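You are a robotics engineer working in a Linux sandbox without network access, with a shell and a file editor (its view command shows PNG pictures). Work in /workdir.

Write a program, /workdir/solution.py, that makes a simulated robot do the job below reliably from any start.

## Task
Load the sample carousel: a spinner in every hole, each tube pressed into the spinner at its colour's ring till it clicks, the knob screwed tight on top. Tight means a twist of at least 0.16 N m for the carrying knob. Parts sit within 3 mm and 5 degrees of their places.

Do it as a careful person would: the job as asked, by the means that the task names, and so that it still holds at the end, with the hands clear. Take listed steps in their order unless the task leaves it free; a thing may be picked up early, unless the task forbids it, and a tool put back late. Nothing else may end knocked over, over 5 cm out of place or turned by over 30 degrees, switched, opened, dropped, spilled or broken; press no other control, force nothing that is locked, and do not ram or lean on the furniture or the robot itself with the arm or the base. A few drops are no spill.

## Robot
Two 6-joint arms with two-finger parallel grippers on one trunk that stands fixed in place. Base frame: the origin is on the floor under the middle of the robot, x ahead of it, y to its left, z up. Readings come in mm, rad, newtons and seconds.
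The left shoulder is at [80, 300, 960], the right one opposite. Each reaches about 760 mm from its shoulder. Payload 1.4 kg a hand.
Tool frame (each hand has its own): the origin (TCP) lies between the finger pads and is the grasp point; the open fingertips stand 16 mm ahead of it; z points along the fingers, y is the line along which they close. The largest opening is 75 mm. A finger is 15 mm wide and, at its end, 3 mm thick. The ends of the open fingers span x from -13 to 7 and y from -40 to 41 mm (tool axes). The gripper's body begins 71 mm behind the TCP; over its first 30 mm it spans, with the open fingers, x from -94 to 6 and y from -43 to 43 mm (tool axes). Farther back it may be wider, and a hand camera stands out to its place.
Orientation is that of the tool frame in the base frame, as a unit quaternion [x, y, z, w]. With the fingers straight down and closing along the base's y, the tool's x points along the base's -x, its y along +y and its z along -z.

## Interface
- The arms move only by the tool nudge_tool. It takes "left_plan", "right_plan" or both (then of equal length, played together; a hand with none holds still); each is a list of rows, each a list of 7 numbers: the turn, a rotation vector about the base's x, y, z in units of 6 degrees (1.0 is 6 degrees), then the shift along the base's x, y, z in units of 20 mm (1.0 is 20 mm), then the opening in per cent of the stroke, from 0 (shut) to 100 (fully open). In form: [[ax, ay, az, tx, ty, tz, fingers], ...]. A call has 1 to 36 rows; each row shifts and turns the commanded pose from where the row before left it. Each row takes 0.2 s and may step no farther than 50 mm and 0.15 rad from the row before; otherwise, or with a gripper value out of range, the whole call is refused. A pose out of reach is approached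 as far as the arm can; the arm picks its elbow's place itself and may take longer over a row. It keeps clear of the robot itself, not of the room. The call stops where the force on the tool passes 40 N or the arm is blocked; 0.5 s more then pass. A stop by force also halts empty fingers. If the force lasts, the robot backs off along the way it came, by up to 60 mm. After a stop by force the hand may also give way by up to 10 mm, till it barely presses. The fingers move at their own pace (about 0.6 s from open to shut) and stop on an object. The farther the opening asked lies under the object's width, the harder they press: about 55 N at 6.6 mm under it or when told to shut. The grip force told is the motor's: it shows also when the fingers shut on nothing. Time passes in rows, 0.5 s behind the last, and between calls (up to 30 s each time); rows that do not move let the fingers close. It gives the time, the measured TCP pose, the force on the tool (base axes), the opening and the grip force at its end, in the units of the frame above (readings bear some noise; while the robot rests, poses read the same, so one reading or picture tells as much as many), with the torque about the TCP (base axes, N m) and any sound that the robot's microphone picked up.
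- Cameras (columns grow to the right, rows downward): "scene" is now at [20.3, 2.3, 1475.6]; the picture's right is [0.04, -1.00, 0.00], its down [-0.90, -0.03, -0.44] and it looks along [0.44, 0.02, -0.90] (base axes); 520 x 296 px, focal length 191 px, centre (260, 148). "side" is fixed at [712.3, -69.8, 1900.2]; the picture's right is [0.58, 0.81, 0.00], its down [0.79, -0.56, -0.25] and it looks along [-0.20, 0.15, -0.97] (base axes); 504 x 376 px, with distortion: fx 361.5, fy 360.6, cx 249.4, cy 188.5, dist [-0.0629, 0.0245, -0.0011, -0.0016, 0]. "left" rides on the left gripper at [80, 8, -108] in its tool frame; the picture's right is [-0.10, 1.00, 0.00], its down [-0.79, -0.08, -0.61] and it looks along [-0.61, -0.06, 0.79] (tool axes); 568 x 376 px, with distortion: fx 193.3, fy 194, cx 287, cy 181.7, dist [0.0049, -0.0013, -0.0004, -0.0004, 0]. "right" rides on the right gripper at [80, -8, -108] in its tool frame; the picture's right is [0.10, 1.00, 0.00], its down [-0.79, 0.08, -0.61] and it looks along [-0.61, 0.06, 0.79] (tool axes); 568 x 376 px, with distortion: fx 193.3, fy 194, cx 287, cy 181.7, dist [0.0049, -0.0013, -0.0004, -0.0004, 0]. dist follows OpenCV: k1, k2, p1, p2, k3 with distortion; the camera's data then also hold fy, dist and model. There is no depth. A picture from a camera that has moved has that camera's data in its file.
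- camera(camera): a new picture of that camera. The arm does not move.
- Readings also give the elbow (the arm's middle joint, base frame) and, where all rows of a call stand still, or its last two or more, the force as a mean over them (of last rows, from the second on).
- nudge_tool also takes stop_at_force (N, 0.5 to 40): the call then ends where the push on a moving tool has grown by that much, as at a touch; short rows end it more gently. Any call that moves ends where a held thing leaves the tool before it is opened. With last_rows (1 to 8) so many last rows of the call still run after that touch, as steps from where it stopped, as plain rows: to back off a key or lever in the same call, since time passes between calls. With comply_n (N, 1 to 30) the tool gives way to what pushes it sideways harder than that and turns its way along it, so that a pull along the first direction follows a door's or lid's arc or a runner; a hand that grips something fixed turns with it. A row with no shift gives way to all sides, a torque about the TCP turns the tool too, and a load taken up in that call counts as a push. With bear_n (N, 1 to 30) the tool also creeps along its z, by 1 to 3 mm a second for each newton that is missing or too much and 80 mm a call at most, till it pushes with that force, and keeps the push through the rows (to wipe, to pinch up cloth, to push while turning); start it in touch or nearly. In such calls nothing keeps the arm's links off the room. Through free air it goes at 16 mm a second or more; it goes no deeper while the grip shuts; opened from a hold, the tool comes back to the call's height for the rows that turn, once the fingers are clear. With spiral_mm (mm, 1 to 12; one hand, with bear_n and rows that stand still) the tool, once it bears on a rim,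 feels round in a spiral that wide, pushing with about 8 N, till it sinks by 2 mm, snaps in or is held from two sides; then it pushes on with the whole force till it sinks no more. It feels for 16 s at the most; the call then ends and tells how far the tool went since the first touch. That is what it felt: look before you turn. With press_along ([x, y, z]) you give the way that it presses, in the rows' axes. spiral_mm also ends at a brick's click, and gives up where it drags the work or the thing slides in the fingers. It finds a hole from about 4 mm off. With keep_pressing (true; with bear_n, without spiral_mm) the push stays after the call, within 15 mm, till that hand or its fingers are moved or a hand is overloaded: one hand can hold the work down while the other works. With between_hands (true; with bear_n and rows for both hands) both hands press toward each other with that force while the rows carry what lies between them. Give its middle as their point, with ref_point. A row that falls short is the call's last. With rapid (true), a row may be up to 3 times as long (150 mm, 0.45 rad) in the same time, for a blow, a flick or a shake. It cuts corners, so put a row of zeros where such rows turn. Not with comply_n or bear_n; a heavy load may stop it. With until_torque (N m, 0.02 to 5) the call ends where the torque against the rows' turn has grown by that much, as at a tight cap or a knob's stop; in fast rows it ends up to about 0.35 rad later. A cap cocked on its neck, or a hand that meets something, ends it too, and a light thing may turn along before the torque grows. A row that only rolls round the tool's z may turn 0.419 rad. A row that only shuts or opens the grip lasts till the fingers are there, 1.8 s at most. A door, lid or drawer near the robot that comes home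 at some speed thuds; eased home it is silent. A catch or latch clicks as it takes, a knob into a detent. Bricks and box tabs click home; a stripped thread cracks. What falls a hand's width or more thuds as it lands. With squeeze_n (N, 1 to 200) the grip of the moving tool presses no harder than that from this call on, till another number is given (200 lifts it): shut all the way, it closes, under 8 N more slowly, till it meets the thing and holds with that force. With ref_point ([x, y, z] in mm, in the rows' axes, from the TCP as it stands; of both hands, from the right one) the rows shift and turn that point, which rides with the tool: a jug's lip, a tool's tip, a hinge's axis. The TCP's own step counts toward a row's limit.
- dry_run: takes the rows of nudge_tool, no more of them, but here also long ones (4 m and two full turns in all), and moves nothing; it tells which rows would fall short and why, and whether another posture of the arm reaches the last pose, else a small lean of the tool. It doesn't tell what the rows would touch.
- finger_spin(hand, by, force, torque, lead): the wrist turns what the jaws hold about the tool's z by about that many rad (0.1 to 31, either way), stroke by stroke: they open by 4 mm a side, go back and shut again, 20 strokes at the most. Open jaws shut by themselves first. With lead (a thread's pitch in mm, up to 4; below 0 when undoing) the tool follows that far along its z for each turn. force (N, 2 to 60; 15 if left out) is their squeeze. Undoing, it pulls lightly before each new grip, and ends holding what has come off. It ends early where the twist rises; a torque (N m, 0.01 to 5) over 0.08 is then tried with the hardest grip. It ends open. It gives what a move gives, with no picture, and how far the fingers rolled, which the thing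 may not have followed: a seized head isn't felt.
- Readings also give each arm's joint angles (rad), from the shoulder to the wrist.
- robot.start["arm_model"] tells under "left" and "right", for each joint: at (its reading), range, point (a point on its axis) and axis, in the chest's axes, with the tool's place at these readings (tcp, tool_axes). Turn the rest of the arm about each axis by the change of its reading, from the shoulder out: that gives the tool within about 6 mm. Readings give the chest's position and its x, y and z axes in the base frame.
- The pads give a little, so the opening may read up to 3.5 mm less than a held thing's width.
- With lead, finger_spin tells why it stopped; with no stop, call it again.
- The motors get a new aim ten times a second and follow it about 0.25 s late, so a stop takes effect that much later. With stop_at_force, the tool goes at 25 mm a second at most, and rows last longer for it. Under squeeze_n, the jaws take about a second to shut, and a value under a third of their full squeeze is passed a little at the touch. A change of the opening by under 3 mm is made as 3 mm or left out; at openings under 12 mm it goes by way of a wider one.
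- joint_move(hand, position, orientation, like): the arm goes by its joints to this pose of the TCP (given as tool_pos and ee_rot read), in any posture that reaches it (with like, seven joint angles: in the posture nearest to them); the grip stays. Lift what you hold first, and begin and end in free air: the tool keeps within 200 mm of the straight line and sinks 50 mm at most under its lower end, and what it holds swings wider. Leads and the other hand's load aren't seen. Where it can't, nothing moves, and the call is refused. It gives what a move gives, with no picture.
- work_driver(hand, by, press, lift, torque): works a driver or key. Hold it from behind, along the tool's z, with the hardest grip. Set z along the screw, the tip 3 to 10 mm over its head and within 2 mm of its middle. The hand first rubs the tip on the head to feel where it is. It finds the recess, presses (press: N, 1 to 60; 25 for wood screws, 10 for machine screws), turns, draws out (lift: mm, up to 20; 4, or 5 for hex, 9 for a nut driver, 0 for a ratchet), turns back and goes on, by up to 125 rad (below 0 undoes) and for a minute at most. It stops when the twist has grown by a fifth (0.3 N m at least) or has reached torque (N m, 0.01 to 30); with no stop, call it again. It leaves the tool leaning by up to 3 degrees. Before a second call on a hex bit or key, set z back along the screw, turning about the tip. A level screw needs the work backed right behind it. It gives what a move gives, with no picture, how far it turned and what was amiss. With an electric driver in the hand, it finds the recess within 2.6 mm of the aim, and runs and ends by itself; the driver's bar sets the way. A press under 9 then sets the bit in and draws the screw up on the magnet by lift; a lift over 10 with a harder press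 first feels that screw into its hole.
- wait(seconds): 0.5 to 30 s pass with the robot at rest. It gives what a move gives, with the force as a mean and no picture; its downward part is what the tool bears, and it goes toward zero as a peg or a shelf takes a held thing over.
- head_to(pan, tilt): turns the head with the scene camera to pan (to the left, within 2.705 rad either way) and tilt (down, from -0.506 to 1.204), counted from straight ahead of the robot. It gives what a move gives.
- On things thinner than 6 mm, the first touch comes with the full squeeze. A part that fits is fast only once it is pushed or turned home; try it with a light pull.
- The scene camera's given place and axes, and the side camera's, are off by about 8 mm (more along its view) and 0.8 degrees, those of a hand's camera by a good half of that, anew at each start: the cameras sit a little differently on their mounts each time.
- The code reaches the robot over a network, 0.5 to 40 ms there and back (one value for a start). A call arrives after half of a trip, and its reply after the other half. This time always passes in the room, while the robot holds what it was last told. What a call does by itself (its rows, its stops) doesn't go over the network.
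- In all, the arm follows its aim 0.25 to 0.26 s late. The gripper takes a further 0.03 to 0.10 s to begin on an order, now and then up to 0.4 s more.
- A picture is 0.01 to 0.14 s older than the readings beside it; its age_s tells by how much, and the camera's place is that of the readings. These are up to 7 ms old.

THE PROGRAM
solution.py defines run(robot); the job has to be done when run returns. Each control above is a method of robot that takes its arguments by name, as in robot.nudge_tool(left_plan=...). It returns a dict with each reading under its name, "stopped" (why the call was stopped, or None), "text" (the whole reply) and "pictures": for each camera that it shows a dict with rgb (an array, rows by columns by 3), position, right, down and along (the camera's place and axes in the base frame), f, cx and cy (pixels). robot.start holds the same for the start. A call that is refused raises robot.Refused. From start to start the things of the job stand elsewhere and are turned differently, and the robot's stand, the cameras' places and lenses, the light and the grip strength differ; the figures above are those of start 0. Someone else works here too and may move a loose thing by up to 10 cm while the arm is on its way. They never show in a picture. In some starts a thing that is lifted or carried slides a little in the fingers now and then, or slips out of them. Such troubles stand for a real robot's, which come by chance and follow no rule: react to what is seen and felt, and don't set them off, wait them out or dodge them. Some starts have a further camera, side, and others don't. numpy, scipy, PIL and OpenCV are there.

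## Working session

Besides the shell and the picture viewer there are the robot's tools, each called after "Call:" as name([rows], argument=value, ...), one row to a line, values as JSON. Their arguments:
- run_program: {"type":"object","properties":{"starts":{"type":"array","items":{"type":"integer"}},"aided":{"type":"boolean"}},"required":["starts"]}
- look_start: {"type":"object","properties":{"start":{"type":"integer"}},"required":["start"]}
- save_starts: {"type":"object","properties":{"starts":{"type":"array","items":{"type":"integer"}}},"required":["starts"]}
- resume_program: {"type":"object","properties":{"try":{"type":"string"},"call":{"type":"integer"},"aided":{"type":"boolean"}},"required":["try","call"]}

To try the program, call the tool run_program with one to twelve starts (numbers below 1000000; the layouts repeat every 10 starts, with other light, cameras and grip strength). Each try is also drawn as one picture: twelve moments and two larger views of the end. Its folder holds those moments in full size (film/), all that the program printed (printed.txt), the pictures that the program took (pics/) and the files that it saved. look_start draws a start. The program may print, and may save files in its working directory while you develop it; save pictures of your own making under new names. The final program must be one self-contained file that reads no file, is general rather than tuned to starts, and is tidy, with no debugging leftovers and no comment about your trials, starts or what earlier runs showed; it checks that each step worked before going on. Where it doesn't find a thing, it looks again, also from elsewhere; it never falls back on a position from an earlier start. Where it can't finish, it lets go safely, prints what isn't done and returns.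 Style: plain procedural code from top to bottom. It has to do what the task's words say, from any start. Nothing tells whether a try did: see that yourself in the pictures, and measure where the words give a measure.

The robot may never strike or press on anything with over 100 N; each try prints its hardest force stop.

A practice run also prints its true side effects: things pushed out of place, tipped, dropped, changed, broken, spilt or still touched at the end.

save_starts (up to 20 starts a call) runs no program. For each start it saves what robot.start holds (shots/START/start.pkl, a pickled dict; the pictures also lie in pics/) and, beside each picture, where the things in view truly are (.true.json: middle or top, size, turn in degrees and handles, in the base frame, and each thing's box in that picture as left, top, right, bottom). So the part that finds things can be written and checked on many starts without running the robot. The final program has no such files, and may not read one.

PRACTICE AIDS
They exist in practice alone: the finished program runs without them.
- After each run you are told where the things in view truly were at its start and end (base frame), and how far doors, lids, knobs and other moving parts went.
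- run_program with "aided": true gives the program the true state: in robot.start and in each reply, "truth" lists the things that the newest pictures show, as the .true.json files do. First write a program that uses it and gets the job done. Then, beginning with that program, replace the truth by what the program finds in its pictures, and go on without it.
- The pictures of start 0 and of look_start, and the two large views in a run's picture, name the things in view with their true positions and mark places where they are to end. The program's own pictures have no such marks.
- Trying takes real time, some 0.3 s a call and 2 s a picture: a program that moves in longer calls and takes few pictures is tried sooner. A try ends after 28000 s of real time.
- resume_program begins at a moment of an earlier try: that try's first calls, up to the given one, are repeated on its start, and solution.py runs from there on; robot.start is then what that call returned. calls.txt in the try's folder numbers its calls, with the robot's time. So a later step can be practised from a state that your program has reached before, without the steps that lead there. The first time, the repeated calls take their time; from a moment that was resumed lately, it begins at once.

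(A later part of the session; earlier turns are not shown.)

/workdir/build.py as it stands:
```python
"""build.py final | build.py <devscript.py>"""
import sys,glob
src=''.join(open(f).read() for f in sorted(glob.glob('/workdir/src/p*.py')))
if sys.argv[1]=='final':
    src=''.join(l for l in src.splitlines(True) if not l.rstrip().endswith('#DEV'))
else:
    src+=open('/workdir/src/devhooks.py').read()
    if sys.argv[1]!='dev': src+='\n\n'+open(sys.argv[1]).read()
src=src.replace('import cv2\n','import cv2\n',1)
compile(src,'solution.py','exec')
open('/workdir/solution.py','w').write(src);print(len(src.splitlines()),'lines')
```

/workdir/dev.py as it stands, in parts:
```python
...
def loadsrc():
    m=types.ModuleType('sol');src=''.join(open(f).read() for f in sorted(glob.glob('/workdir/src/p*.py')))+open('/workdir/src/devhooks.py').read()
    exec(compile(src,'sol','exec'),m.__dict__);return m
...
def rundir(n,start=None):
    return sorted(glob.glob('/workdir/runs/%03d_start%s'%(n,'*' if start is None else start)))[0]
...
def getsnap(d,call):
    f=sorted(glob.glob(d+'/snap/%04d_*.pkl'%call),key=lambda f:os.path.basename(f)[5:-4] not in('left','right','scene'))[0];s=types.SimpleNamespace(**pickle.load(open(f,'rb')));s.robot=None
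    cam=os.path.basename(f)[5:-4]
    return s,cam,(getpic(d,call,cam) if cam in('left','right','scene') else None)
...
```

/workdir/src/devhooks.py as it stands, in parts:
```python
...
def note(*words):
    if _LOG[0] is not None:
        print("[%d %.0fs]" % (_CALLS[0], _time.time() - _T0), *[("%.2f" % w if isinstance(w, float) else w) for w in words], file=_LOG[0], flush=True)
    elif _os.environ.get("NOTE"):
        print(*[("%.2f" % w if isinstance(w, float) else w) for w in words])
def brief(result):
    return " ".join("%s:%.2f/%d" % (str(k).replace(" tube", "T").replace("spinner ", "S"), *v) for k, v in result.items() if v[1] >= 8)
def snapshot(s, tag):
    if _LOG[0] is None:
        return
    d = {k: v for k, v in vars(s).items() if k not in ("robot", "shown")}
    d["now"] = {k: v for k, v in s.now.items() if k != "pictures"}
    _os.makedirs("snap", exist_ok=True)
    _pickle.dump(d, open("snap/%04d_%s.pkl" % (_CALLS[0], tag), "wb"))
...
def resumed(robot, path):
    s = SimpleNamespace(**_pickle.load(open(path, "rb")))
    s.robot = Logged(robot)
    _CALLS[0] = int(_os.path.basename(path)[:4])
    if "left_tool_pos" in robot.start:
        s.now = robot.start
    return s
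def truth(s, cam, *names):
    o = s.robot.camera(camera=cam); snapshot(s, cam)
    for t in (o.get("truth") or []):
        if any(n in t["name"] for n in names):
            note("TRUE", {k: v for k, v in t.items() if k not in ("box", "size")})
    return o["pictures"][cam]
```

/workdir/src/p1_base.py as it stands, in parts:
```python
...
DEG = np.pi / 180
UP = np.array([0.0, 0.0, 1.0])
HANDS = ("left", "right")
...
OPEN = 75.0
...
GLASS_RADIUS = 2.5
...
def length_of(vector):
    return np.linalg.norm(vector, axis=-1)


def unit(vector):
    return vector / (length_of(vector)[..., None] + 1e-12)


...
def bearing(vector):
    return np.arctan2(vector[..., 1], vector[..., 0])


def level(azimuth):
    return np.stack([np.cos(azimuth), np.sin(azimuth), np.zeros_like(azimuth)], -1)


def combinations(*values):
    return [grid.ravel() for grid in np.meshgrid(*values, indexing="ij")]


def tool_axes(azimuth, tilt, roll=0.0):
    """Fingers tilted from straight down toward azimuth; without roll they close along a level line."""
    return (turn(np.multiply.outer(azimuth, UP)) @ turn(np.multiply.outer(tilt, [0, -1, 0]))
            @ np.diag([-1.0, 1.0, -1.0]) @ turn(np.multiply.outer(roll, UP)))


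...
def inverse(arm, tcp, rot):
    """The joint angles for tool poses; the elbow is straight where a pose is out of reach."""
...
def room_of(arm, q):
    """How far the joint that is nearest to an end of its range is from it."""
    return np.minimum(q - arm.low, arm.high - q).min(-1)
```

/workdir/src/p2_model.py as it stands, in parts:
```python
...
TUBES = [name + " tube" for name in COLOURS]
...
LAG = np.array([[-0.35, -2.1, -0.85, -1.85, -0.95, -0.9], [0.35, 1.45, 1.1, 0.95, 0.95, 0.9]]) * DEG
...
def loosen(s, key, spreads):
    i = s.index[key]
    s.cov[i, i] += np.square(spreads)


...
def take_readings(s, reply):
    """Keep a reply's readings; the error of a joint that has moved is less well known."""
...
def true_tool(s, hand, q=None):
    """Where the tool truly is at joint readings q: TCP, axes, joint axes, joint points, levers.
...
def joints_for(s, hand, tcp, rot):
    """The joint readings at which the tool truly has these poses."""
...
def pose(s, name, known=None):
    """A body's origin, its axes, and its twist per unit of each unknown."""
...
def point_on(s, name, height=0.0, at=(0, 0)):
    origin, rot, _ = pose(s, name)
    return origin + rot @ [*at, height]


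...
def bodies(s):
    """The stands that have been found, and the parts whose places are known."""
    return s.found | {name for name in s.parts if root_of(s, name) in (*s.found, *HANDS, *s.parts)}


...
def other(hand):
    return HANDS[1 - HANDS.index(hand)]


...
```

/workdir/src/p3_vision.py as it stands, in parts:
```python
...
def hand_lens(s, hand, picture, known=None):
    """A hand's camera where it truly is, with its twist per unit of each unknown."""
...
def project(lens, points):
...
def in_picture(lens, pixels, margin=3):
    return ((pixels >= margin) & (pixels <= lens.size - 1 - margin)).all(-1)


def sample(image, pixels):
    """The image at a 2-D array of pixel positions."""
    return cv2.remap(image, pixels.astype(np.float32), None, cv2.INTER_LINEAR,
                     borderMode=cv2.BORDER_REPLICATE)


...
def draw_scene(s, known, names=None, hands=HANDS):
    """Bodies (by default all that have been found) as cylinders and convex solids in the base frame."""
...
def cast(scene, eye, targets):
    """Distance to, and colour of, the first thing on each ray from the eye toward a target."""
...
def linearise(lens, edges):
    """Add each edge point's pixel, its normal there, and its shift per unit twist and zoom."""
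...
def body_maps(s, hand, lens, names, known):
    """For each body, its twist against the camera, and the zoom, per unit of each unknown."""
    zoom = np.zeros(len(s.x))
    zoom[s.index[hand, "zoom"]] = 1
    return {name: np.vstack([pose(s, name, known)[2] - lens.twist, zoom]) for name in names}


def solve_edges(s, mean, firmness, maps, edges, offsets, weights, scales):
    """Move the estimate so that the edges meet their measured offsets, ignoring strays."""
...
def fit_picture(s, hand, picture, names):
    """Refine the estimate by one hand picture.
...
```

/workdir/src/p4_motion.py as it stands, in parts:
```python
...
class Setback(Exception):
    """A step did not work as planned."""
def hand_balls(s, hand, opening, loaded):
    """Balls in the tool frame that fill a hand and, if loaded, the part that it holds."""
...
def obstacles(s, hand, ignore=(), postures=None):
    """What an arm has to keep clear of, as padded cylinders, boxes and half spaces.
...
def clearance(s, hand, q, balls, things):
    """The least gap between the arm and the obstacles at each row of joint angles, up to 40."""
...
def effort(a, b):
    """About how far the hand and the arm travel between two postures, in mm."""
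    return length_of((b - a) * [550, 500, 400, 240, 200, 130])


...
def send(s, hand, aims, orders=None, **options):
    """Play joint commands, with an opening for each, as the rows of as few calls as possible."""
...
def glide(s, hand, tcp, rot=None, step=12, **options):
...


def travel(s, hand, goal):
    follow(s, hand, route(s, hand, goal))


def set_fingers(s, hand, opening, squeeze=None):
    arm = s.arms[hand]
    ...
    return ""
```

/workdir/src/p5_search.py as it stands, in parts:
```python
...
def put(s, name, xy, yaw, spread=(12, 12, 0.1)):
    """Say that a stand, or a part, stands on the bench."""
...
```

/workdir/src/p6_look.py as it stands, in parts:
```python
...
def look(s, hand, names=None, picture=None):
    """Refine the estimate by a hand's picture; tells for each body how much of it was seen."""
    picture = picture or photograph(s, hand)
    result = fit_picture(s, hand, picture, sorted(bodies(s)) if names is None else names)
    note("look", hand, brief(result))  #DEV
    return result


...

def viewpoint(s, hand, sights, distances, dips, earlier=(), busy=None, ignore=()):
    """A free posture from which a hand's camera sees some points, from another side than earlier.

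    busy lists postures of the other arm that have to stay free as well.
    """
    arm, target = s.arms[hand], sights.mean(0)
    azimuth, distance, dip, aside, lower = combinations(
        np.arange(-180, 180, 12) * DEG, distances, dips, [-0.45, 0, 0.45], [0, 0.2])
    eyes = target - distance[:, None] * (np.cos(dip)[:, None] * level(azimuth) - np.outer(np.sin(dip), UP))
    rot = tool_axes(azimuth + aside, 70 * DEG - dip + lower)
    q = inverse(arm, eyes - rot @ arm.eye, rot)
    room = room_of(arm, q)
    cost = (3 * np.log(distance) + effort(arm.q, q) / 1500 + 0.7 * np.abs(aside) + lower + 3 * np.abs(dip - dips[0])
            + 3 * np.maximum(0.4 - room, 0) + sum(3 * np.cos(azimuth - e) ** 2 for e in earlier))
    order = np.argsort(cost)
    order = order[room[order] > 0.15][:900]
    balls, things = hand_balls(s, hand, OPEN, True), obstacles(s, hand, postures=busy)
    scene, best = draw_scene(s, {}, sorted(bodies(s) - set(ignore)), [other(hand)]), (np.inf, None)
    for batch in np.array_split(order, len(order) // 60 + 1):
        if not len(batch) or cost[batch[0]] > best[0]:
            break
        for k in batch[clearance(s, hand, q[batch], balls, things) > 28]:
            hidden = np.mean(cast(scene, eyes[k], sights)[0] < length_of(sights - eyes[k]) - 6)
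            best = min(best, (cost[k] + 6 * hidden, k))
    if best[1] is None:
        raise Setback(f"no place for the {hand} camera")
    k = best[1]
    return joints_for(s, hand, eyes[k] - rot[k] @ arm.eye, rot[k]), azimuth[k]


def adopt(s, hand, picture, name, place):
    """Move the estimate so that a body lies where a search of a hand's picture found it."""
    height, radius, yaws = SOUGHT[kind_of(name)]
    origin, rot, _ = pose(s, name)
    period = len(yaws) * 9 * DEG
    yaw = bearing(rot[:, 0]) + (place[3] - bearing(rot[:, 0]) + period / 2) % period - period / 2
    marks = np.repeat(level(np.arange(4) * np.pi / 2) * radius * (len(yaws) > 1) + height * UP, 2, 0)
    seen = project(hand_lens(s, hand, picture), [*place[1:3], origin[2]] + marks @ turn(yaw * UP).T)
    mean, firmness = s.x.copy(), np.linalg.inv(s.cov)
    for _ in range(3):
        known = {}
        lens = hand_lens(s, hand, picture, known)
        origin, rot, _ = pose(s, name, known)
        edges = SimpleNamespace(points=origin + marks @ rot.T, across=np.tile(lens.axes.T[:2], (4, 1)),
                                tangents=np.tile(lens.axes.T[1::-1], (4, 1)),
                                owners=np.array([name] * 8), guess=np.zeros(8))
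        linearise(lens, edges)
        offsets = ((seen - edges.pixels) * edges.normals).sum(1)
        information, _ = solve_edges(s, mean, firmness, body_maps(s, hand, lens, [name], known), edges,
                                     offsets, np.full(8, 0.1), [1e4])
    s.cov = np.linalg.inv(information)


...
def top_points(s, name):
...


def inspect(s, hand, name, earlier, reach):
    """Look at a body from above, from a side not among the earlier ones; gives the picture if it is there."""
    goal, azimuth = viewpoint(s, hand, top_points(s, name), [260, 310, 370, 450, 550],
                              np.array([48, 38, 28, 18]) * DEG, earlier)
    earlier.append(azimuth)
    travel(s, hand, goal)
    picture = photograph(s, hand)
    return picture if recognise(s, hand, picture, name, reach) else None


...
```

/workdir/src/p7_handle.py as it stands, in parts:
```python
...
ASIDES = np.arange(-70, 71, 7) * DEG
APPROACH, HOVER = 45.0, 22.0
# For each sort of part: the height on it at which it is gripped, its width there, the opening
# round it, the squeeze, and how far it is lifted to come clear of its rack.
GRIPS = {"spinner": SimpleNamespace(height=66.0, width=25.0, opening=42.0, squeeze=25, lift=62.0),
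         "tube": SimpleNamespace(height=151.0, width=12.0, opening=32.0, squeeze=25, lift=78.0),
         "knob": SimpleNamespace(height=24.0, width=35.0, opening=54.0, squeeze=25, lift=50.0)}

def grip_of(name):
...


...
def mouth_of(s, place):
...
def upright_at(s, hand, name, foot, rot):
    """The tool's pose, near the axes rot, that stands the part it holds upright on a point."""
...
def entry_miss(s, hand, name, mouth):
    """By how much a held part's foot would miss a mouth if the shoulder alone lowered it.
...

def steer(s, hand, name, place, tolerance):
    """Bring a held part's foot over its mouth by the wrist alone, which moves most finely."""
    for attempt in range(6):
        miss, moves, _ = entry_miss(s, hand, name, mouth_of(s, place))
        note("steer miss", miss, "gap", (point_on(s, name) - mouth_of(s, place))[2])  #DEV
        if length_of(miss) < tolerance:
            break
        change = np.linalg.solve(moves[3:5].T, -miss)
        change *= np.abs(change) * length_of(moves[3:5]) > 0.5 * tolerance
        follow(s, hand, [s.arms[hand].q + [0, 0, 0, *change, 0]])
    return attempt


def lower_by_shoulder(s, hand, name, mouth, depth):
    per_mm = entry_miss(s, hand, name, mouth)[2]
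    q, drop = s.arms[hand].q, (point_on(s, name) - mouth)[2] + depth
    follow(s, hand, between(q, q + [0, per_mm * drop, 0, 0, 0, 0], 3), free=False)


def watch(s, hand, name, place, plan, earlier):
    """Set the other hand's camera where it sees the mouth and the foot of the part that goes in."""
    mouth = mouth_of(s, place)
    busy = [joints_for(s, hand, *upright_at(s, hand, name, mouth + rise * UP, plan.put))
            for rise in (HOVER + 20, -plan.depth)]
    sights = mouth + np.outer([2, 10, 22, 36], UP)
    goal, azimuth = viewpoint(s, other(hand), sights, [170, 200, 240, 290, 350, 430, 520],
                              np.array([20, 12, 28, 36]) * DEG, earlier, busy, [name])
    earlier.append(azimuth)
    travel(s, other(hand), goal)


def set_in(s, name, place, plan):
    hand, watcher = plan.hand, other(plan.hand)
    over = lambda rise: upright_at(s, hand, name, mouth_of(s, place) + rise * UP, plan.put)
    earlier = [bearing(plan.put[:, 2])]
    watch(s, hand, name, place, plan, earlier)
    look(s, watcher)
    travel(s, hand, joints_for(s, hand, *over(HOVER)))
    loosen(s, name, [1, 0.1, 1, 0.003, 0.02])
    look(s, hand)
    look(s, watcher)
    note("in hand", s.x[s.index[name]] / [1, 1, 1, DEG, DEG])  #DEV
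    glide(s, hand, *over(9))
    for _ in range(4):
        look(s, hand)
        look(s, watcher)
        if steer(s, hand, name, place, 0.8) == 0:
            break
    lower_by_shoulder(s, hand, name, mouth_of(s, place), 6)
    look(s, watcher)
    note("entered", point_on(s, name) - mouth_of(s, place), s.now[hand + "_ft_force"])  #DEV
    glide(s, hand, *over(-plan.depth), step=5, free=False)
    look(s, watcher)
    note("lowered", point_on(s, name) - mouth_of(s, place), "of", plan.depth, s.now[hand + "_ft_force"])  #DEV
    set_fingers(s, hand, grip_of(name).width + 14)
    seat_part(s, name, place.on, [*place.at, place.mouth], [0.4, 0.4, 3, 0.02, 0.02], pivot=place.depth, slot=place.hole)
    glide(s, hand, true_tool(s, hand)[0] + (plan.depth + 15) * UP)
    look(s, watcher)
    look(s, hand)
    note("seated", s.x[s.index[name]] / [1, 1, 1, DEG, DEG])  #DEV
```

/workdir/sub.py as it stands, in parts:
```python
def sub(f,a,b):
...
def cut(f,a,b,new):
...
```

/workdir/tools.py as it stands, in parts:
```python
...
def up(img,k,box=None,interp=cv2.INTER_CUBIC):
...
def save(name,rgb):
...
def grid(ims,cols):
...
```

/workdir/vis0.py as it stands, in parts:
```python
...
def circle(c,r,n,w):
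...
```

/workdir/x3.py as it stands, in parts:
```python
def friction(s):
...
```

View /workdir/runs/010_start0/film.png

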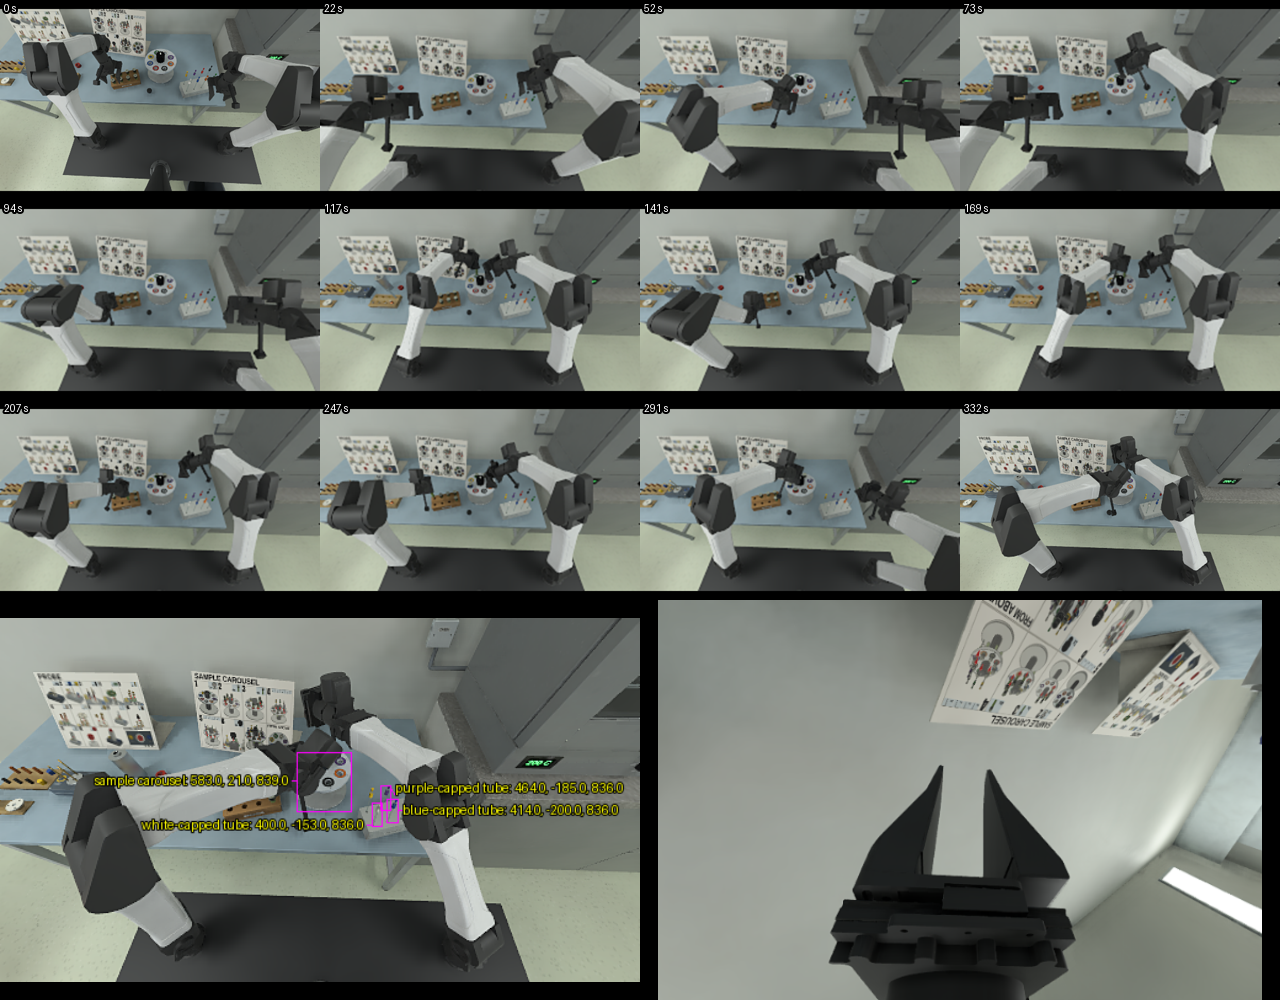

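```bash
cd /workdir; cat > t6.py <<'EOF'
from dev import *
M=loadsrc()
ims=[]
for d,c in ((rundir(9,0),160),(rundir(9,0),165),(rundir(9,0),170),(rundir(9,0),171),(rundir(9,0),175),(rundir(10,0),182)):
    s,cam,pic=getsnap(d,c)
    lens=M.hand_lens(s,cam,pic)
    pts=np.array([M.point_on(s,'green tube',h) for h in (0,181)])
    u=M.project(lens,pts); print(c,cam,u.round(1).tolist(),np.linalg.norm(pts-lens.at,axis=1))
    u=np.clip(u,0,lens.size-1); m=u.mean(0).astype(int)
    x0=int(np.clip(m[0]-70,0,568-140));y0=int(np.clip(m[1]-90,0,376-180))
    im=up(pic['rgb'],3,(x0,y0,x0+140,y0+180)).copy()
    for p in M.project(lens,np.array([M.point_on(s,'green tube',h) for h in range(0,181,30)])): cv2.circle(im,tuple(np.round(((p-[x0,y0])*3+1)*16).astype(int)),20,(255,0,0),-1,cv2.LINE_AA,4)
    ims.append(np.ascontiguousarray(im[::-1,::-1]))
save('g1',grid(ims,3))
EOF
python t6.py; grep -n "def " tools.py
```

```text
160 right [[304.4, -95.1], [283.5, 182.7]] [208.72 175.57]
165 right [[320.8, -158.4], [283.9, 217.7]] [167.21 142.19]
170 right [[320.9, -158.0], [283.9, 217.8]] [167.2  142.14]
171 left [[195.7, 97.7], [215.7, 257.6]] [242.14 262.49]
175 left [[201.5, 117.5], [216.7, 225.2]] [359.55 363.92]
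182 left [[202.0, 117.3], [217.0, 224.7]] [360.68 364.42]
2:def load(s):
4:def up(img,k,box=None,interp=cv2.INTER_CUBIC):
8:def save(name,rgb):
10:def rd(p):
12:def grid(ims,cols):Traceback (most recent call last):
  File "/workdir/t6.py", line 14, in <module>
    save('g1',grid(ims,3))
    ~~~~^^^^^^^^^^^^^^^^^^
  File "/workdir/tools.py", line 9, in save
    cv2.imwrite('/workdir/v/'+name,cv2.cvtColor(np.ascontiguousarray(rgb),cv2.COLOR_RGB2BGR))
    ~~~~~~~~~~~^^^^^^^^^^^^^^^^^^^^^^^^^^^^^^^^^^^^^^^^^^^^^^^^^^^^^^^^^^^^^^^^^^^^^^^^^^^^^^
cv2.error: OpenCV(4.12.0) /io/opencv/modules/imgcodecs/src/loadsave.cpp:1051: error: (-2:Unspecified error) could not find a writer for the specified extension in function 'imwrite_'
```

```bash
cd /workdir; sed -i "s/save('g1'/save('g1.png'/" t6.py; python t6.py >/dev/null
```

```text
(no output)
```

View /workdir/v/g1.png

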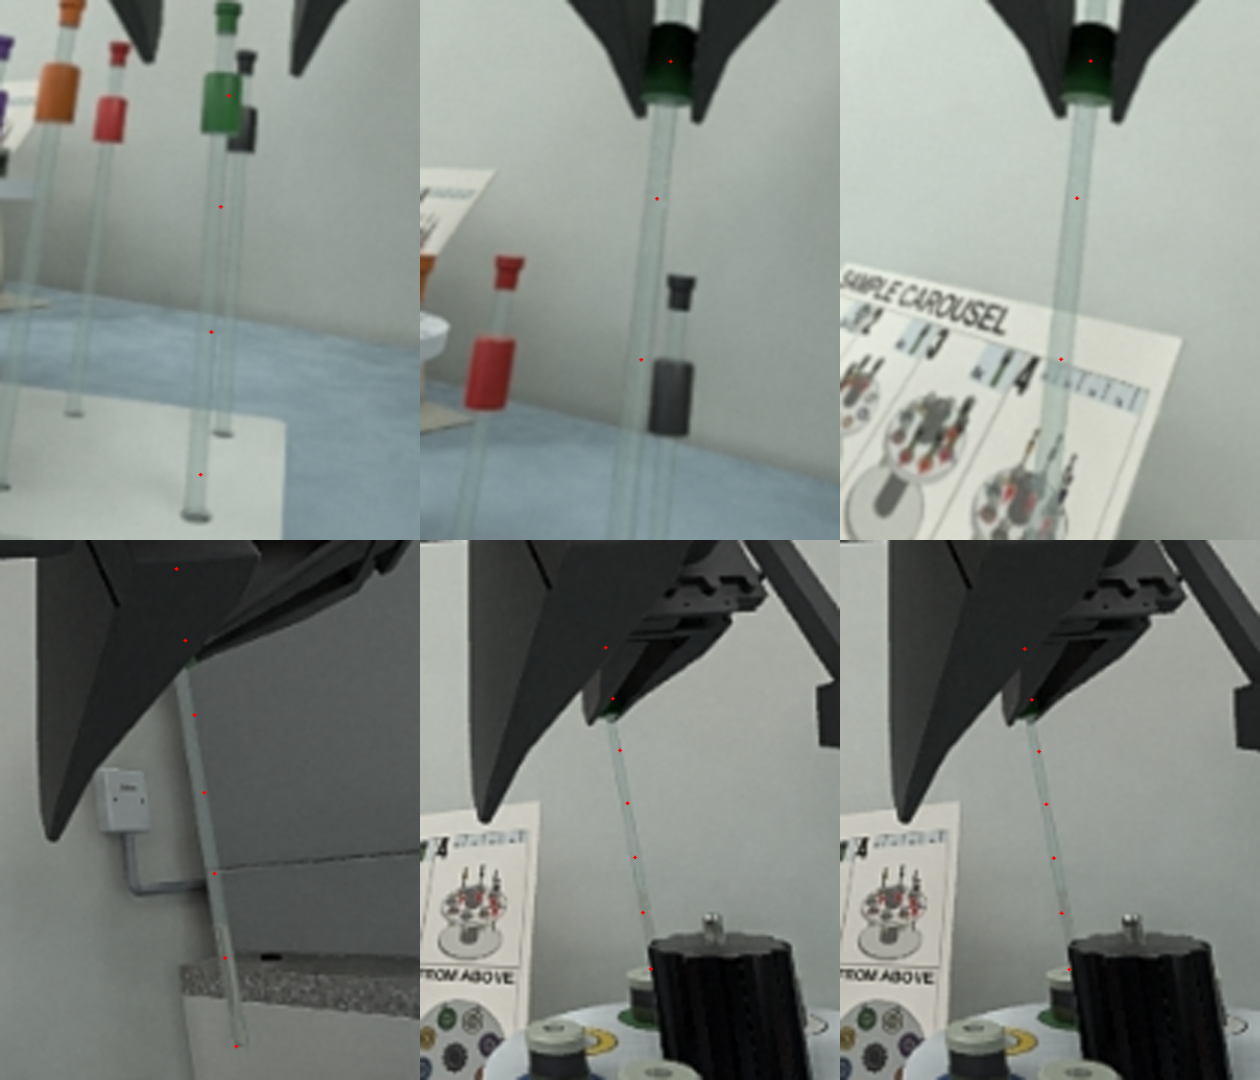

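```bash
cd /workdir; cat > t7.py <<'EOF'
from dev import *
M=loadsrc()
ims=[]
for d,c in ((rundir(9,0),160),(rundir(9,0),165),(rundir(9,0),170),(rundir(9,0),171),(rundir(9,0),175),(rundir(10,0),182)):
    s,cam,pic=getsnap(d,c)
    lens=M.hand_lens(s,cam,pic)
    o,r,_=M.pose(s,'green tube')
    h=np.arange(-20,190,1.0); P=o+h[:,None]*r[:,2]; ac=M.unit(np.cross(P-lens.at,r[:,2]))
    off=np.arange(-16,16.1,0.25)
    strip=M.sample(pic['rgb'].astype('f4'),M.project(lens,P[:,None]+off[None,:,None]*ac[:,None]))
    if c in(170,171,175):
        for a,b in ((100,115),(135,150),(40,55)):
            print(c,a,strip[a:b].mean(0)[40:89:4].round().astype(int).T.tolist())
    teal=128+8*((strip[...,1]+strip[...,2])/2-strip[...,0]-5)
    ims.append(cv2.resize(np.vstack([strip[::-1],np.repeat(teal[::-1,:,None],3,2)]).clip(0,255).astype('u1'),None,fx=1.5,fy=2))
save('g1.png',grid(ims,6))
EOF
python t7.py
```

```text
170 100 [[171, 188, 208, 194, 170, 170, 173, 170, 174, 199, 197, 199, 198], [173, 190, 211, 200, 182, 183, 186, 182, 183, 204, 201, 204, 202], [164, 180, 200, 190, 172, 174, 177, 173, 174, 195, 192, 194, 193]]
170 135 [[193, 192, 192, 187, 165, 168, 168, 166, 168, 189, 192, 192, 191], [200, 200, 201, 196, 178, 183, 184, 181, 180, 199, 201, 200, 200], [192, 192, 192, 188, 170, 175, 176, 173, 172, 190, 193, 192, 192]]
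170 40 [[100, 97, 103, 141, 180, 187, 174, 152, 159, 177, 176, 189, 211], [102, 98, 104, 143, 182, 191, 180, 160, 169, 188, 187, 196, 213], [96, 93, 99, 135, 172, 180, 170, 152, 160, 178, 176, 185, 202]]
171 100 [[72, 70, 79, 95, 99, 100, 96, 87, 80, 80, 80, 80, 80], [74, 72, 83, 101, 107, 108, 104, 93, 85, 84, 84, 84, 84], [71, 69, 80, 98, 105, 106, 102, 91, 84, 83, 83, 83, 83]]
171 135 [[73, 84, 97, 100, 101, 96, 85, 80, 80, 81, 82, 82, 82], [76, 89, 104, 108, 109, 103, 91, 85, 84, 85, 85, 85, 85], [72, 85, 101, 105, 106, 101, 89, 83, 82, 83, 83, 83, 84]]
171 40 [[78, 76, 74, 74, 85, 96, 96, 107, 113, 90, 71, 71, 74], [79, 77, 76, 76, 88, 99, 100, 111, 117, 94, 74, 73, 76], [75, 74, 71, 72, 84, 95, 95, 105, 112, 89, 70, 69, 73]]
175 100 [[160, 159, 155, 146, 143, 146, 144, 143, 151, 157, 159, 160, 160], [165, 166, 162, 155, 153, 156, 154, 152, 158, 164, 165, 165, 165], [159, 159, 156, 149, 147, 150, 148, 146, 152, 158, 159, 159, 159]]
175 135 [[161, 155, 149, 148, 148, 146, 147, 156, 163, 163, 163, 163, 163], [167, 163, 157, 157, 158, 155, 155, 163, 169, 169, 168, 168, 168], [160, 156, 151, 151, 152, 149, 149, 157, 162, 162, 162, 162, 162]]
175 40 [[144, 144, 144, 144, 140, 134, 130, 129, 130, 132, 135, 142, 144], [150, 149, 149, 149, 146, 140, 136, 135, 136, 137, 141, 148, 150], [145, 145, 144, 144, 140, 134, 129, 128, 128, 130, 134, 142, 145]]
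```

View /workdir/v/g1.png

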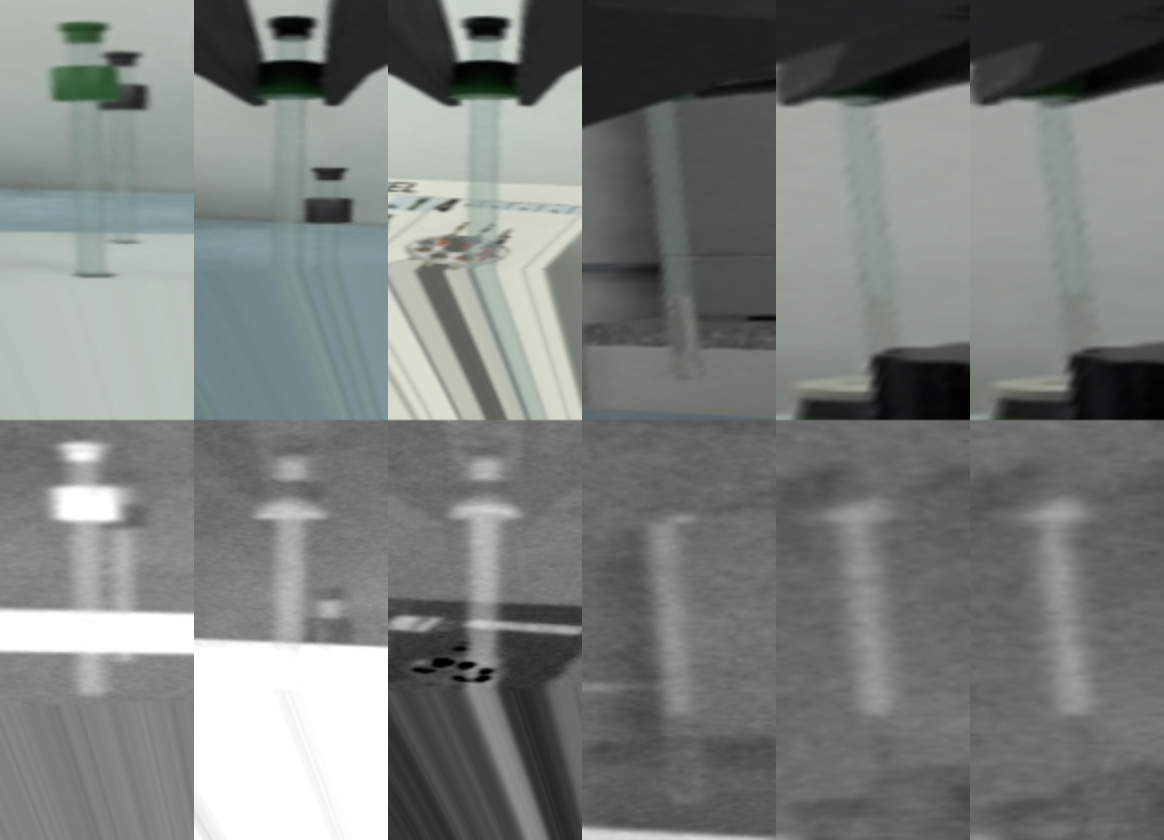

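```bash
cd /workdir; cat >> src/p3_vision.py <<'EOF'


def band_evidence(strip, step):
    """How much each place in a strip looks like the middle of a band as wide as the glass (0 to 1)."""
    channels = np.stack([strip.mean(2) / 2.5, (strip[..., 1] + strip[..., 2]) / 2 - strip[..., 0]], -1)
    middle, beside = (cv2.blur(channels, (int(width / step) | 1, 5)) for width in (2 * GLASS_RADIUS, 3))
    left, right = (middle - np.roll(beside, sign * round((GLASS_RADIUS + 1.5) / step), 1) for sign in (1, -1))
    above, below = np.maximum(np.minimum(left, right), 0), np.maximum(np.minimum(-left, -right), 0)
    clutter = cv2.dilate(np.maximum(length_of(left), length_of(right)), np.ones((1, int(6 / step) | 1)))
    return np.hypot(above[..., 0] + below[..., 0], above[..., 1]) / (clutter + 1.5)


def fit_glass(s, hand, picture, name):
    """Refine the estimate by a tube's glass, a faint teal band; tells how many mm of it were seen."""
    known, step, reach = {}, 0.25, 20
    lens = hand_lens(s, hand, picture, known)
    origin, rot, _ = pose(s, name, known)
    points = origin + np.outer(np.arange(136) + 2, rot[:, 2])
    across = unit(np.cross(points - lens.at, rot[:, 2]))
    offsets = np.arange(-reach - 8, reach + 8.1, step)
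    pixels = project(lens, points[:, None] + offsets[:, None] * across[:, None])
    visible = (in_picture(lens, pixels[:, len(offsets) // 2], 6)
               & (cast(draw_scene(s, known), lens.at, points)[0] > length_of(points - lens.at) - 4))
    if visible.sum() < 25:
        return 0
    evidence = band_evidence(sample(picture["rgb"].astype(np.float32), pixels), step) * visible[:, None]
    edges = SimpleNamespace(points=points[4::8], across=across[4::8], tangents=np.tile(rot[:, 2], (17, 1)),
                            owners=np.array([name] * 17), guess=np.zeros(17))
    linearise(lens, edges)
    scale = (np.diff(pixels[4::8], axis=1)[:, len(offsets) // 2] * edges.normals).sum(1) / step
    maps = body_maps(s, hand, lens, [name], known)
    ends = np.nonzero(visible[4::8])[0][[0, -1]]
    moves = edges.rows[ends] @ maps[name] / scale[ends, None]
    lines = np.column_stack(combinations(*[np.arange(-reach, reach + 0.1, 0.5)] * 2))
    surprise = (lines @ np.linalg.inv(moves @ s.cov @ moves.T + 0.1 * np.eye(2)) * lines).sum(1)
    share = np.clip((np.arange(17) - ends[0]) / (ends[1] - ends[0]), 0, 1)
    columns = np.round((lines[:, :1] + np.diff(lines) * share - offsets[0]) / step).astype(int)
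    evidence = evidence.reshape(17, 8, -1).mean(1)
    best = columns[np.argmax(evidence[np.arange(17), columns].sum(1) - 0.5 * np.log1p(surprise / 2))]
    window = best[:, None] + np.arange(-5, 6)
    near = evidence[np.arange(17)[:, None], window]
    weights = np.maximum(near - 0.6 * near.max(1, keepdims=True), 0) + 1e-9
    found = (weights * offsets[window]).sum(1) / weights.sum(1) * scale
    clear = near.max(1) * (near.max(1) > 0.15)
    edges.guess = offsets[best] * scale
    if clear.sum() > 1.2:
        information, rest = solve_edges(s, s.x.copy(), np.linalg.inv(s.cov), maps, edges, found, 16 * clear,
                                        [1.5, 0.8, 0.6, 0.6])
        s.cov = np.linalg.inv(information)
        s.glass = evidence, offsets, found / scale, clear, rest  #DEV
        return 8 * int(((clear > 0) & (np.abs(rest) < 0.6)).sum())
    return 0
EOF
cat > t7.py <<'EOF'
from dev import *
M=loadsrc()
ims=[]
for d,c in ((rundir(9,0),160),(rundir(9,0),165),(rundir(9,0),170),(rundir(9,0),171),(rundir(9,0),175),(rundir(10,0),182)):
    s,cam,pic=getsnap(d,c)
    n='green tube'
    if c>160: M.loosen(s,n,[1,.1,1,.003,.04])
    M.fit_picture(s,cam,pic,sorted(M.bodies(s)))
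    p0=M.point_on(s,n);t=time.time()
    k=M.fit_glass(s,cam,pic,n)
    print(c,cam,k,M.point_on(s,n)-p0,s.x[s.index[n]]/[1,1,1,M.DEG,M.DEG],time.time()-t)
    ev,off,found,clear,rest=s.glass;print(clear,rest)
    im=cv2.resize((ev*255).clip(0,255).astype('u1'),(len(off),17*16),interpolation=cv2.INTER_NEAREST);im=np.dstack([im]*3).copy()
    for i in range(17):
        if clear[i]>0: cv2.circle(im,(int((found[i]-off[0])*4),i*16+8),2,(255,0,0),-1)
    ims.append(im[::-1])
save('g1.png',grid(ims,6))
EOF
python t7.py
```

```text
160 right 56 [-0.33  0.77  0.17] [ 0.72  0.17  0.05 -0.8   0.04] 0.012302398681640625
[0.   0.   0.   0.   0.   0.   0.41 0.65 0.37 0.27 0.   0.   0.24 0.29 0.19 0.25 0.25] [ 0.75  0.67  0.59  0.52  0.45  0.38  0.01 -0.32 -0.2  -0.05  0.14 -0.89 -0.75 -0.69 -0.57 -0.33 -0.28]
165 right 56 [-0.81  0.38  0.03] [ 0.6  -0.1   0.18  0.29  1.84] 0.012329339981079102
[0.   0.   0.   0.   0.   0.   0.   0.24 0.   0.   0.17 0.44 0.16 0.6  0.74 0.74 0.66] [ 0.38  0.27  0.17  0.08 -0.01 -0.1  -0.17  0.01  0.09 -0.96 -0.73 -0.28 -0.34  0.18  0.12 -0.07  0.11]
170 right 64 [-0.13  0.04  0.  ] [0.63 0.01 0.14 0.   2.16] 0.013308525085449219
[0.   0.   0.   0.   0.   0.   0.   0.2  0.27 0.65 0.47 0.67 0.7  0.79 0.8  0.8  0.7 ] [ 0.26  0.23  0.21  0.19  0.17  0.15  0.14 -1.29  0.79 -0.37  0.5  -0.01  0.12  0.01 -0.05 -0.03  0.02]
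171 left 136 [-1.3  -0.69  0.69] [2.   0.01 0.43 0.   1.62] 0.011965751647949219
[0.51 0.43 0.74 0.76 0.67 0.46 0.31 0.52 0.56 0.54 0.53 0.53 0.51 0.55 0.59 0.59 0.42] [-0.06  0.16 -0.1  -0.2   0.05  0.23  0.41  0.21  0.04 -0.    0.03  0.04 -0.03 -0.19 -0.15 -0.11 -0.09]
175 left 120 [-6.86 -2.58 -0.33] [ 1.21  0.12  0.19 -0.35  3.21] 0.012195110321044922
[0.   0.   0.6  0.68 0.66 0.56 0.59 0.59 0.58 0.65 0.65 0.64 0.6  0.61 0.65 0.64 0.7 ] [ 0.58  0.69  0.08 -0.02  0.03  0.03  0.08  0.08  0.06  0.06 -0.08 -0.06 -0.16 -0.08 -0.1  -0.15 -0.04]
182 left 120 [-7.55 -3.28 -0.2 ] [ 1.15  0.12  0.19 -0.38  3.53] 0.012449026107788086
[0.   0.   0.55 0.64 0.68 0.6  0.53 0.59 0.63 0.61 0.65 0.64 0.63 0.63 0.65 0.64 0.71] [ 0.71  0.89  0.01  0.04 -0.02  0.12  0.08  0.03  0.05  0.07 -0.01 -0.05 -0.12 -0.15 -0.07 -0.17 -0.07]
```

View /workdir/v/g1.png

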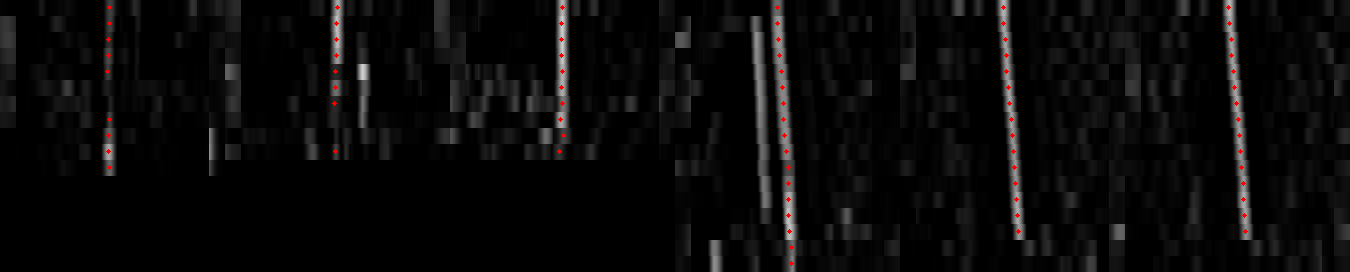

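```bash
cd /workdir; cat sub.py; cat > ed.py <<'EOF'
from sub import *
sub('p3_vision.py','''    return np.hypot(above[..., 0] + below[..., 0], above[..., 1]) / (clutter + 1.5)''',
'''    teal = above[..., 1]
    return np.hypot(above[..., 0] + below[..., 0], teal) / (clutter + 1.5) * np.minimum(0.6 + teal / 6, 1)''')
sub('p3_vision.py','''    clear = near.max(1) * (near.max(1) > 0.15)''','''    clear = near.max(1) * (near.max(1) > 0.12)''')
sub('p6_look.py','''    note("look", hand, brief(result))  #DEV
''','''    for name in TUBES:
        if name in s.parts and s.parts[name].on in HANDS:
            result["glass"] = 1.0, fit_glass(s, hand, picture, name)
    note("look", hand, brief(result))  #DEV
''')
cut('p6_look.py','def viewpoint(','def adopt(','''def viewpoint(s, hand, target, sights, distances, dips, earlier=(), busy=None, ignore=()):
    """A free posture from which a hand's camera sees the sights round a target, from another side than earlier.

    busy lists postures of the other arm that have to stay free as well.
    """
    arm = s.arms[hand]
    azimuth, distance, dip, aside, lower = combinations(
        np.arange(-180, 180, 10) * DEG, distances, dips, [-0.55, -0.3, 0, 0.3, 0.55], [-0.15, 0, 0.2])
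    eyes = target - distance[:, None] * (np.cos(dip)[:, None] * level(azimuth) - np.outer(np.sin(dip), UP))
    rot = tool_axes(azimuth + aside, 70 * DEG - dip + lower)
    q = inverse(arm, eyes - rot @ arm.eye, rot)
    room = room_of(arm, q)
    cost = (3 * np.log(distance) + effort(arm.q, q) / 1500 + 0.7 * np.abs(aside) + np.abs(lower)
            + 2 * np.abs(dip - dips[0]) + 3 * np.maximum(0.4 - room, 0)
            + sum(4 * np.cos(azimuth - e) ** 2 for e in earlier))
    order = np.argsort(cost)
    order = order[room[order] > 0.12][:6000]
    balls, things = hand_balls(s, hand, OPEN, True), obstacles(s, hand, postures=busy)
    scene, own = draw_scene(s, {}, sorted(bodies(s) - set(ignore)), [other(hand)]), draw_scene(s, {}, [], [hand])
    tcp, axes = true_tool(s, hand)[:2]
    eye, best = tcp + axes @ arm.eye, (np.inf, None)
    for batch in np.array_split(order, len(order) // 80 + 1):
        if not len(batch) or cost[batch[0]] > best[0]:
            break
        for k in batch[clearance(s, hand, q[batch], balls, things) > 25]:
            rays = sights - eyes[k]
            depth = np.minimum(cast(scene, eyes[k], sights)[0], cast(own, eye, eye + rays @ rot[k] @ axes.T)[0])
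            best = min(best, (cost[k] + 10 * np.mean(depth < length_of(rays) - 6), k))
    if best[1] is None:
        raise Setback(f"no place for the {hand} camera")
    k = best[1]
    note("view", hand, "az", azimuth[k] / DEG, "dist", distance[k], "dip", dip[k] / DEG, "aside", aside[k], "hidden", (best[0] - cost[k]) / 10)  #DEV
    return joints_for(s, hand, eyes[k] - rot[k] @ arm.eye, rot[k]), azimuth[k]


''')
sub('p6_look.py','''    goal, azimuth = viewpoint(s, hand, top_points(s, name), [260, 310, 370, 450, 550],
                              np.array([48, 38, 28, 18]) * DEG, earlier)''','''    sights = top_points(s, name)
    set_fingers(s, hand, OPEN)
    goal, azimuth = viewpoint(s, hand, sights.mean(0), sights, [260, 310, 370, 450, 550],
                              np.array([48, 38, 28, 18]) * DEG, earlier)''')
cut('p7_handle.py','def steer(','def lower_by_shoulder(','''def steer(s, hand, name, place, tolerance):
    """Bring a held part's foot over its mouth by the wrist, in fading swings that beat its friction."""
    arm, wrist = s.arms[hand], np.array([0, 0, 0, 1, 1, 0])
    swings = np.array([2.2, -2.1, 2, -1.9, 1.8, -1.7, 1.6, -1.5, 1.4, -1.3, 1.2, -1.1, 1, 0, 0])
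    aim = np.where(wrist, arm.q + arm.lag.mean(0), arm.aim)
    for _ in range(4):
        miss, moves, _ = entry_miss(s, hand, name, mouth_of(s, place))
        note("steer miss", miss, "gap", (point_on(s, name) - mouth_of(s, place))[2])  #DEV
        if length_of(miss) < tolerance:
            break
        aim[3:5] += np.linalg.solve(moves[3:5].T, -miss)
        way = arm.way
        send(s, hand, aim + np.outer(swings, wrist * np.diff(LAG, axis=0)[0] / 2))
        arm.way = np.where(wrist, way, arm.way)


''')
cut('p7_handle.py','def watch(','def set_in(','''def watch(s, hand, name, place, plan, earlier):
    """Set the other hand's camera where it sees the mouth and the part that goes in; gives its bearing."""
    mouth = mouth_of(s, place)
    busy = [joints_for(s, hand, *upright_at(s, hand, name, mouth + rise * UP, plan.put))
            for rise in (HOVER + 10, -plan.depth)]
    rim = level(np.arange(6) * np.pi / 3) * 14 - (8 if name in TUBES else 0) * UP
    sights = mouth + np.vstack([rim, np.outer(np.linspace(0.1, 0.85, 5) * grip_of(name).height, UP)])
    set_fingers(s, other(hand), OPEN)
    goal, azimuth = viewpoint(s, other(hand), mouth + 15 * UP, sights, [160, 190, 225, 270, 320, 390, 470],
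                              np.array([22, 14, 30, 38, 46]) * DEG, earlier, busy,
                              [name, place.on] if name in TUBES else [name])
    travel(s, other(hand), goal)
    return azimuth


def line_up(s, name, place, plan):
    """Watch a held part and move it till it stands upright just over its mouth."""
    hand, tolerance = plan.hand, grip_of(name).tolerance
    for _ in range(7):
        loosen(s, name, [0.2, 0.05, 0.2, 0.002, 0.003])
        if name not in TUBES:
            look(s, hand)
        look(s, other(hand))
        mouth = mouth_of(s, place)
        miss, gap = length_of(entry_miss(s, hand, name, mouth)[0]), (point_on(s, name) - mouth)[2]
        lean = length_of(pose(s, name)[1][:2, 2])
        note("line up: miss", entry_miss(s, hand, name, mouth)[0], "gap", gap, "lean", lean / DEG, "in hand", s.x[s.index[name]] / [1, 1, 1, DEG, DEG])  #DEV
        if miss < 1.5 * tolerance and 2 < gap < GAP + 9 and lean < 2 * DEG:
            return
        if miss > 5 or not GAP - 4 < gap < GAP + 8 or lean > 1.5 * DEG:
            glide(s, hand, *upright_at(s, hand, name, mouth + GAP * UP, plan.put))
        if GAP - 4 < (point_on(s, name) - mouth)[2]:
            steer(s, hand, name, place, tolerance)


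''')
sub('p7_handle.py','APPROACH, HOVER = 45.0, 22.0','APPROACH, HOVER, GAP = 45.0, 30.0, 13.0')
sub('p7_handle.py','squeeze=25, lift=62.0)','squeeze=25, lift=62.0, tolerance=0.7)')
sub('p7_handle.py','squeeze=25, lift=78.0)','squeeze=25, lift=78.0, tolerance=0.45)')
sub('p7_handle.py','squeeze=25, lift=50.0)','squeeze=25, lift=50.0, tolerance=0.6)')
EOF
python ed.py; cat > x4.py <<'EOF'
def run(robot):
    s = resumed(robot, "/workdir/runs/009_start0/snap/0165_tubeheld.pkl")
    name, place, plan = "green tube", s.place, s.plan
    hand, watcher = plan.hand, other(plan.hand); arm = s.arms[hand]
    over = lambda rise: upright_at(s, hand, name, mouth_of(s, place) + rise * UP, plan.put)
    def tell(t):
        note(t, "est", point_on(s, name) - mouth_of(s, place), "F", s.now[hand + "_ft_force"], "T", s.now[hand + "_wrist_torque"], arm.opening)
        truth(s, watcher, "green")
    try:
        side = watch(s, hand, name, place, plan, [bearing(plan.put[:, 2])]); look(s, watcher)
        travel(s, hand, joints_for(s, hand, *over(HOVER)))
        loosen(s, name, [1, 0.1, 1, 0.003, 0.04])
        look(s, hand)
        line_up(s, name, place, plan)
        watch(s, hand, name, place, plan, [side])
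        line_up(s, name, place, plan)
        tell("lined")
        snapshot(s, "lined")
        lower_by_shoulder(s, hand, name, mouth_of(s, place), 14); tell("shoulder")
        snapshot(s, "entered")
        if (point_on(s, name) - mouth_of(s, place))[2] > -6: return
        for d in (30, 60, plan.depth):
            glide(s, hand, *over(-d), step=4, free=False); tell("glide %d" % d)
        snapshot(s, "deep")
        set_fingers(s, hand, 30); tell("released")
        take_readings(s, s.robot.wait(seconds=2)); tell("waited")
        truth(s, hand, "green")
        snapshot(s, "released")
    except Setback as e:
        print("SETBACK", e); note(_tb.format_exc())
EOF
python build.py x4.py
```

```text
def sub(f,a,b):
    p=open('/workdir/src/'+f).read();assert p.count(a)>=1,(f,a);open('/workdir/src/'+f,'w').write(p.replace(a,b))
def cut(f,a,b,new):
    "replace from marker a up to (not including) marker b"
    p=open('/workdir/src/'+f).read();i=p.index(a);j=p.index(b,i+1) if b else len(p);open('/workdir/src/'+f,'w').write(p[:i]+new+p[j:])
1607 lines
```

Call:
resume_program(try="009_start0", call=165, aided=true)

```text
start 0: the program ran to its end; ended at 375 s after 43 calls; force stops 0; side effects: none; picture: runs/011_start0/film.png
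truly, at the start (base frame, mm): sample carousel middle [583.0, 21.0, 839.0], turned -91.0 degrees; carousel spinner middle [498.0, 190.0, 783.0], turned 16.0 degrees; carousel spinner middle [484.0, 238.0, 783.0], turned 41.0 degrees; carousel spinner middle [470.0, 286.0, 783.0], turned 66.0 degrees; carousel spinner middle [457.0, 334.0, 783.0], turned 91.0 degrees; carousel spinner middle [549.0, 204.0, 783.0], turned 116.0 degrees; carousel spinner middle [536.0, 252.0, 783.0], turned 141.0 degrees; carousel spinner middle [522.0, 300.0, 783.0], turned 166.0 degrees; carousel spinner middle [509.0, 349.0, 783.0], turned -169.0 degrees; red-capped tube middle [479.0, -233.0, 836.0], turned 17.0 degrees; blue-capped tube middle [414.0, -200.0, 836.0], turned 17.0 degrees; yellow-capped tube middle [451.0, -137.0, 836.0], turned 17.0 degrees; green-capped tube middle [441.0, -296.0, 836.0], turned 17.0 degrees; white-capped tube middle [400.0, -153.0, 836.0], turned 17.0 degrees; purple-capped tube middle [464.0, -185.0, 836.0], turned 17.0 degrees; orange-capped tube middle [427.0, -248.0, 836.0], turned 17.0 degrees
truly, at the end (base frame, mm): sample carousel middle [583.0, 21.0, 839.0], turned -91.0 degrees; carousel spinner middle [498.0, 190.0, 783.0], turned 16.0 degrees; carousel spinner middle [556.0, 88.0, 861.0], turned 47.0 degrees; carousel spinner middle [649.0, -8.0, 861.0], turned 26.0 degrees; carousel spinner middle [650.0, 47.0, 861.0], turned 19.0 degrees; carousel spinner middle [550.0, 204.0, 783.0], turned 116.0 degrees; carousel spinner middle [536.0, 252.0, 783.0], turned 141.0 degrees; carousel spinner middle [522.0, 300.0, 783.0], turned 166.0 degrees; carousel spinner middle [516.0, 49.0, 861.0], turned 148.0 degrees; red-capped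 tube middle [479.0, -233.0, 836.0], turned 17.0 degrees; blue-capped tube middle [414.0, -200.0, 836.0], turned 17.0 degrees; yellow-capped tube middle [451.0, -137.0, 836.0], turned 17.0 degrees; green-capped tube middle [650.0, 47.0, 848.0], turned 11.0 degrees; white-capped tube middle [400.0, -153.0, 836.0], turned 17.0 degrees; purple-capped tube middle [464.0, -185.0, 836.0], turned 17.0 degrees; orange-capped tube middle [427.0, -248.0, 836.0], turned 17.0 degrees
```

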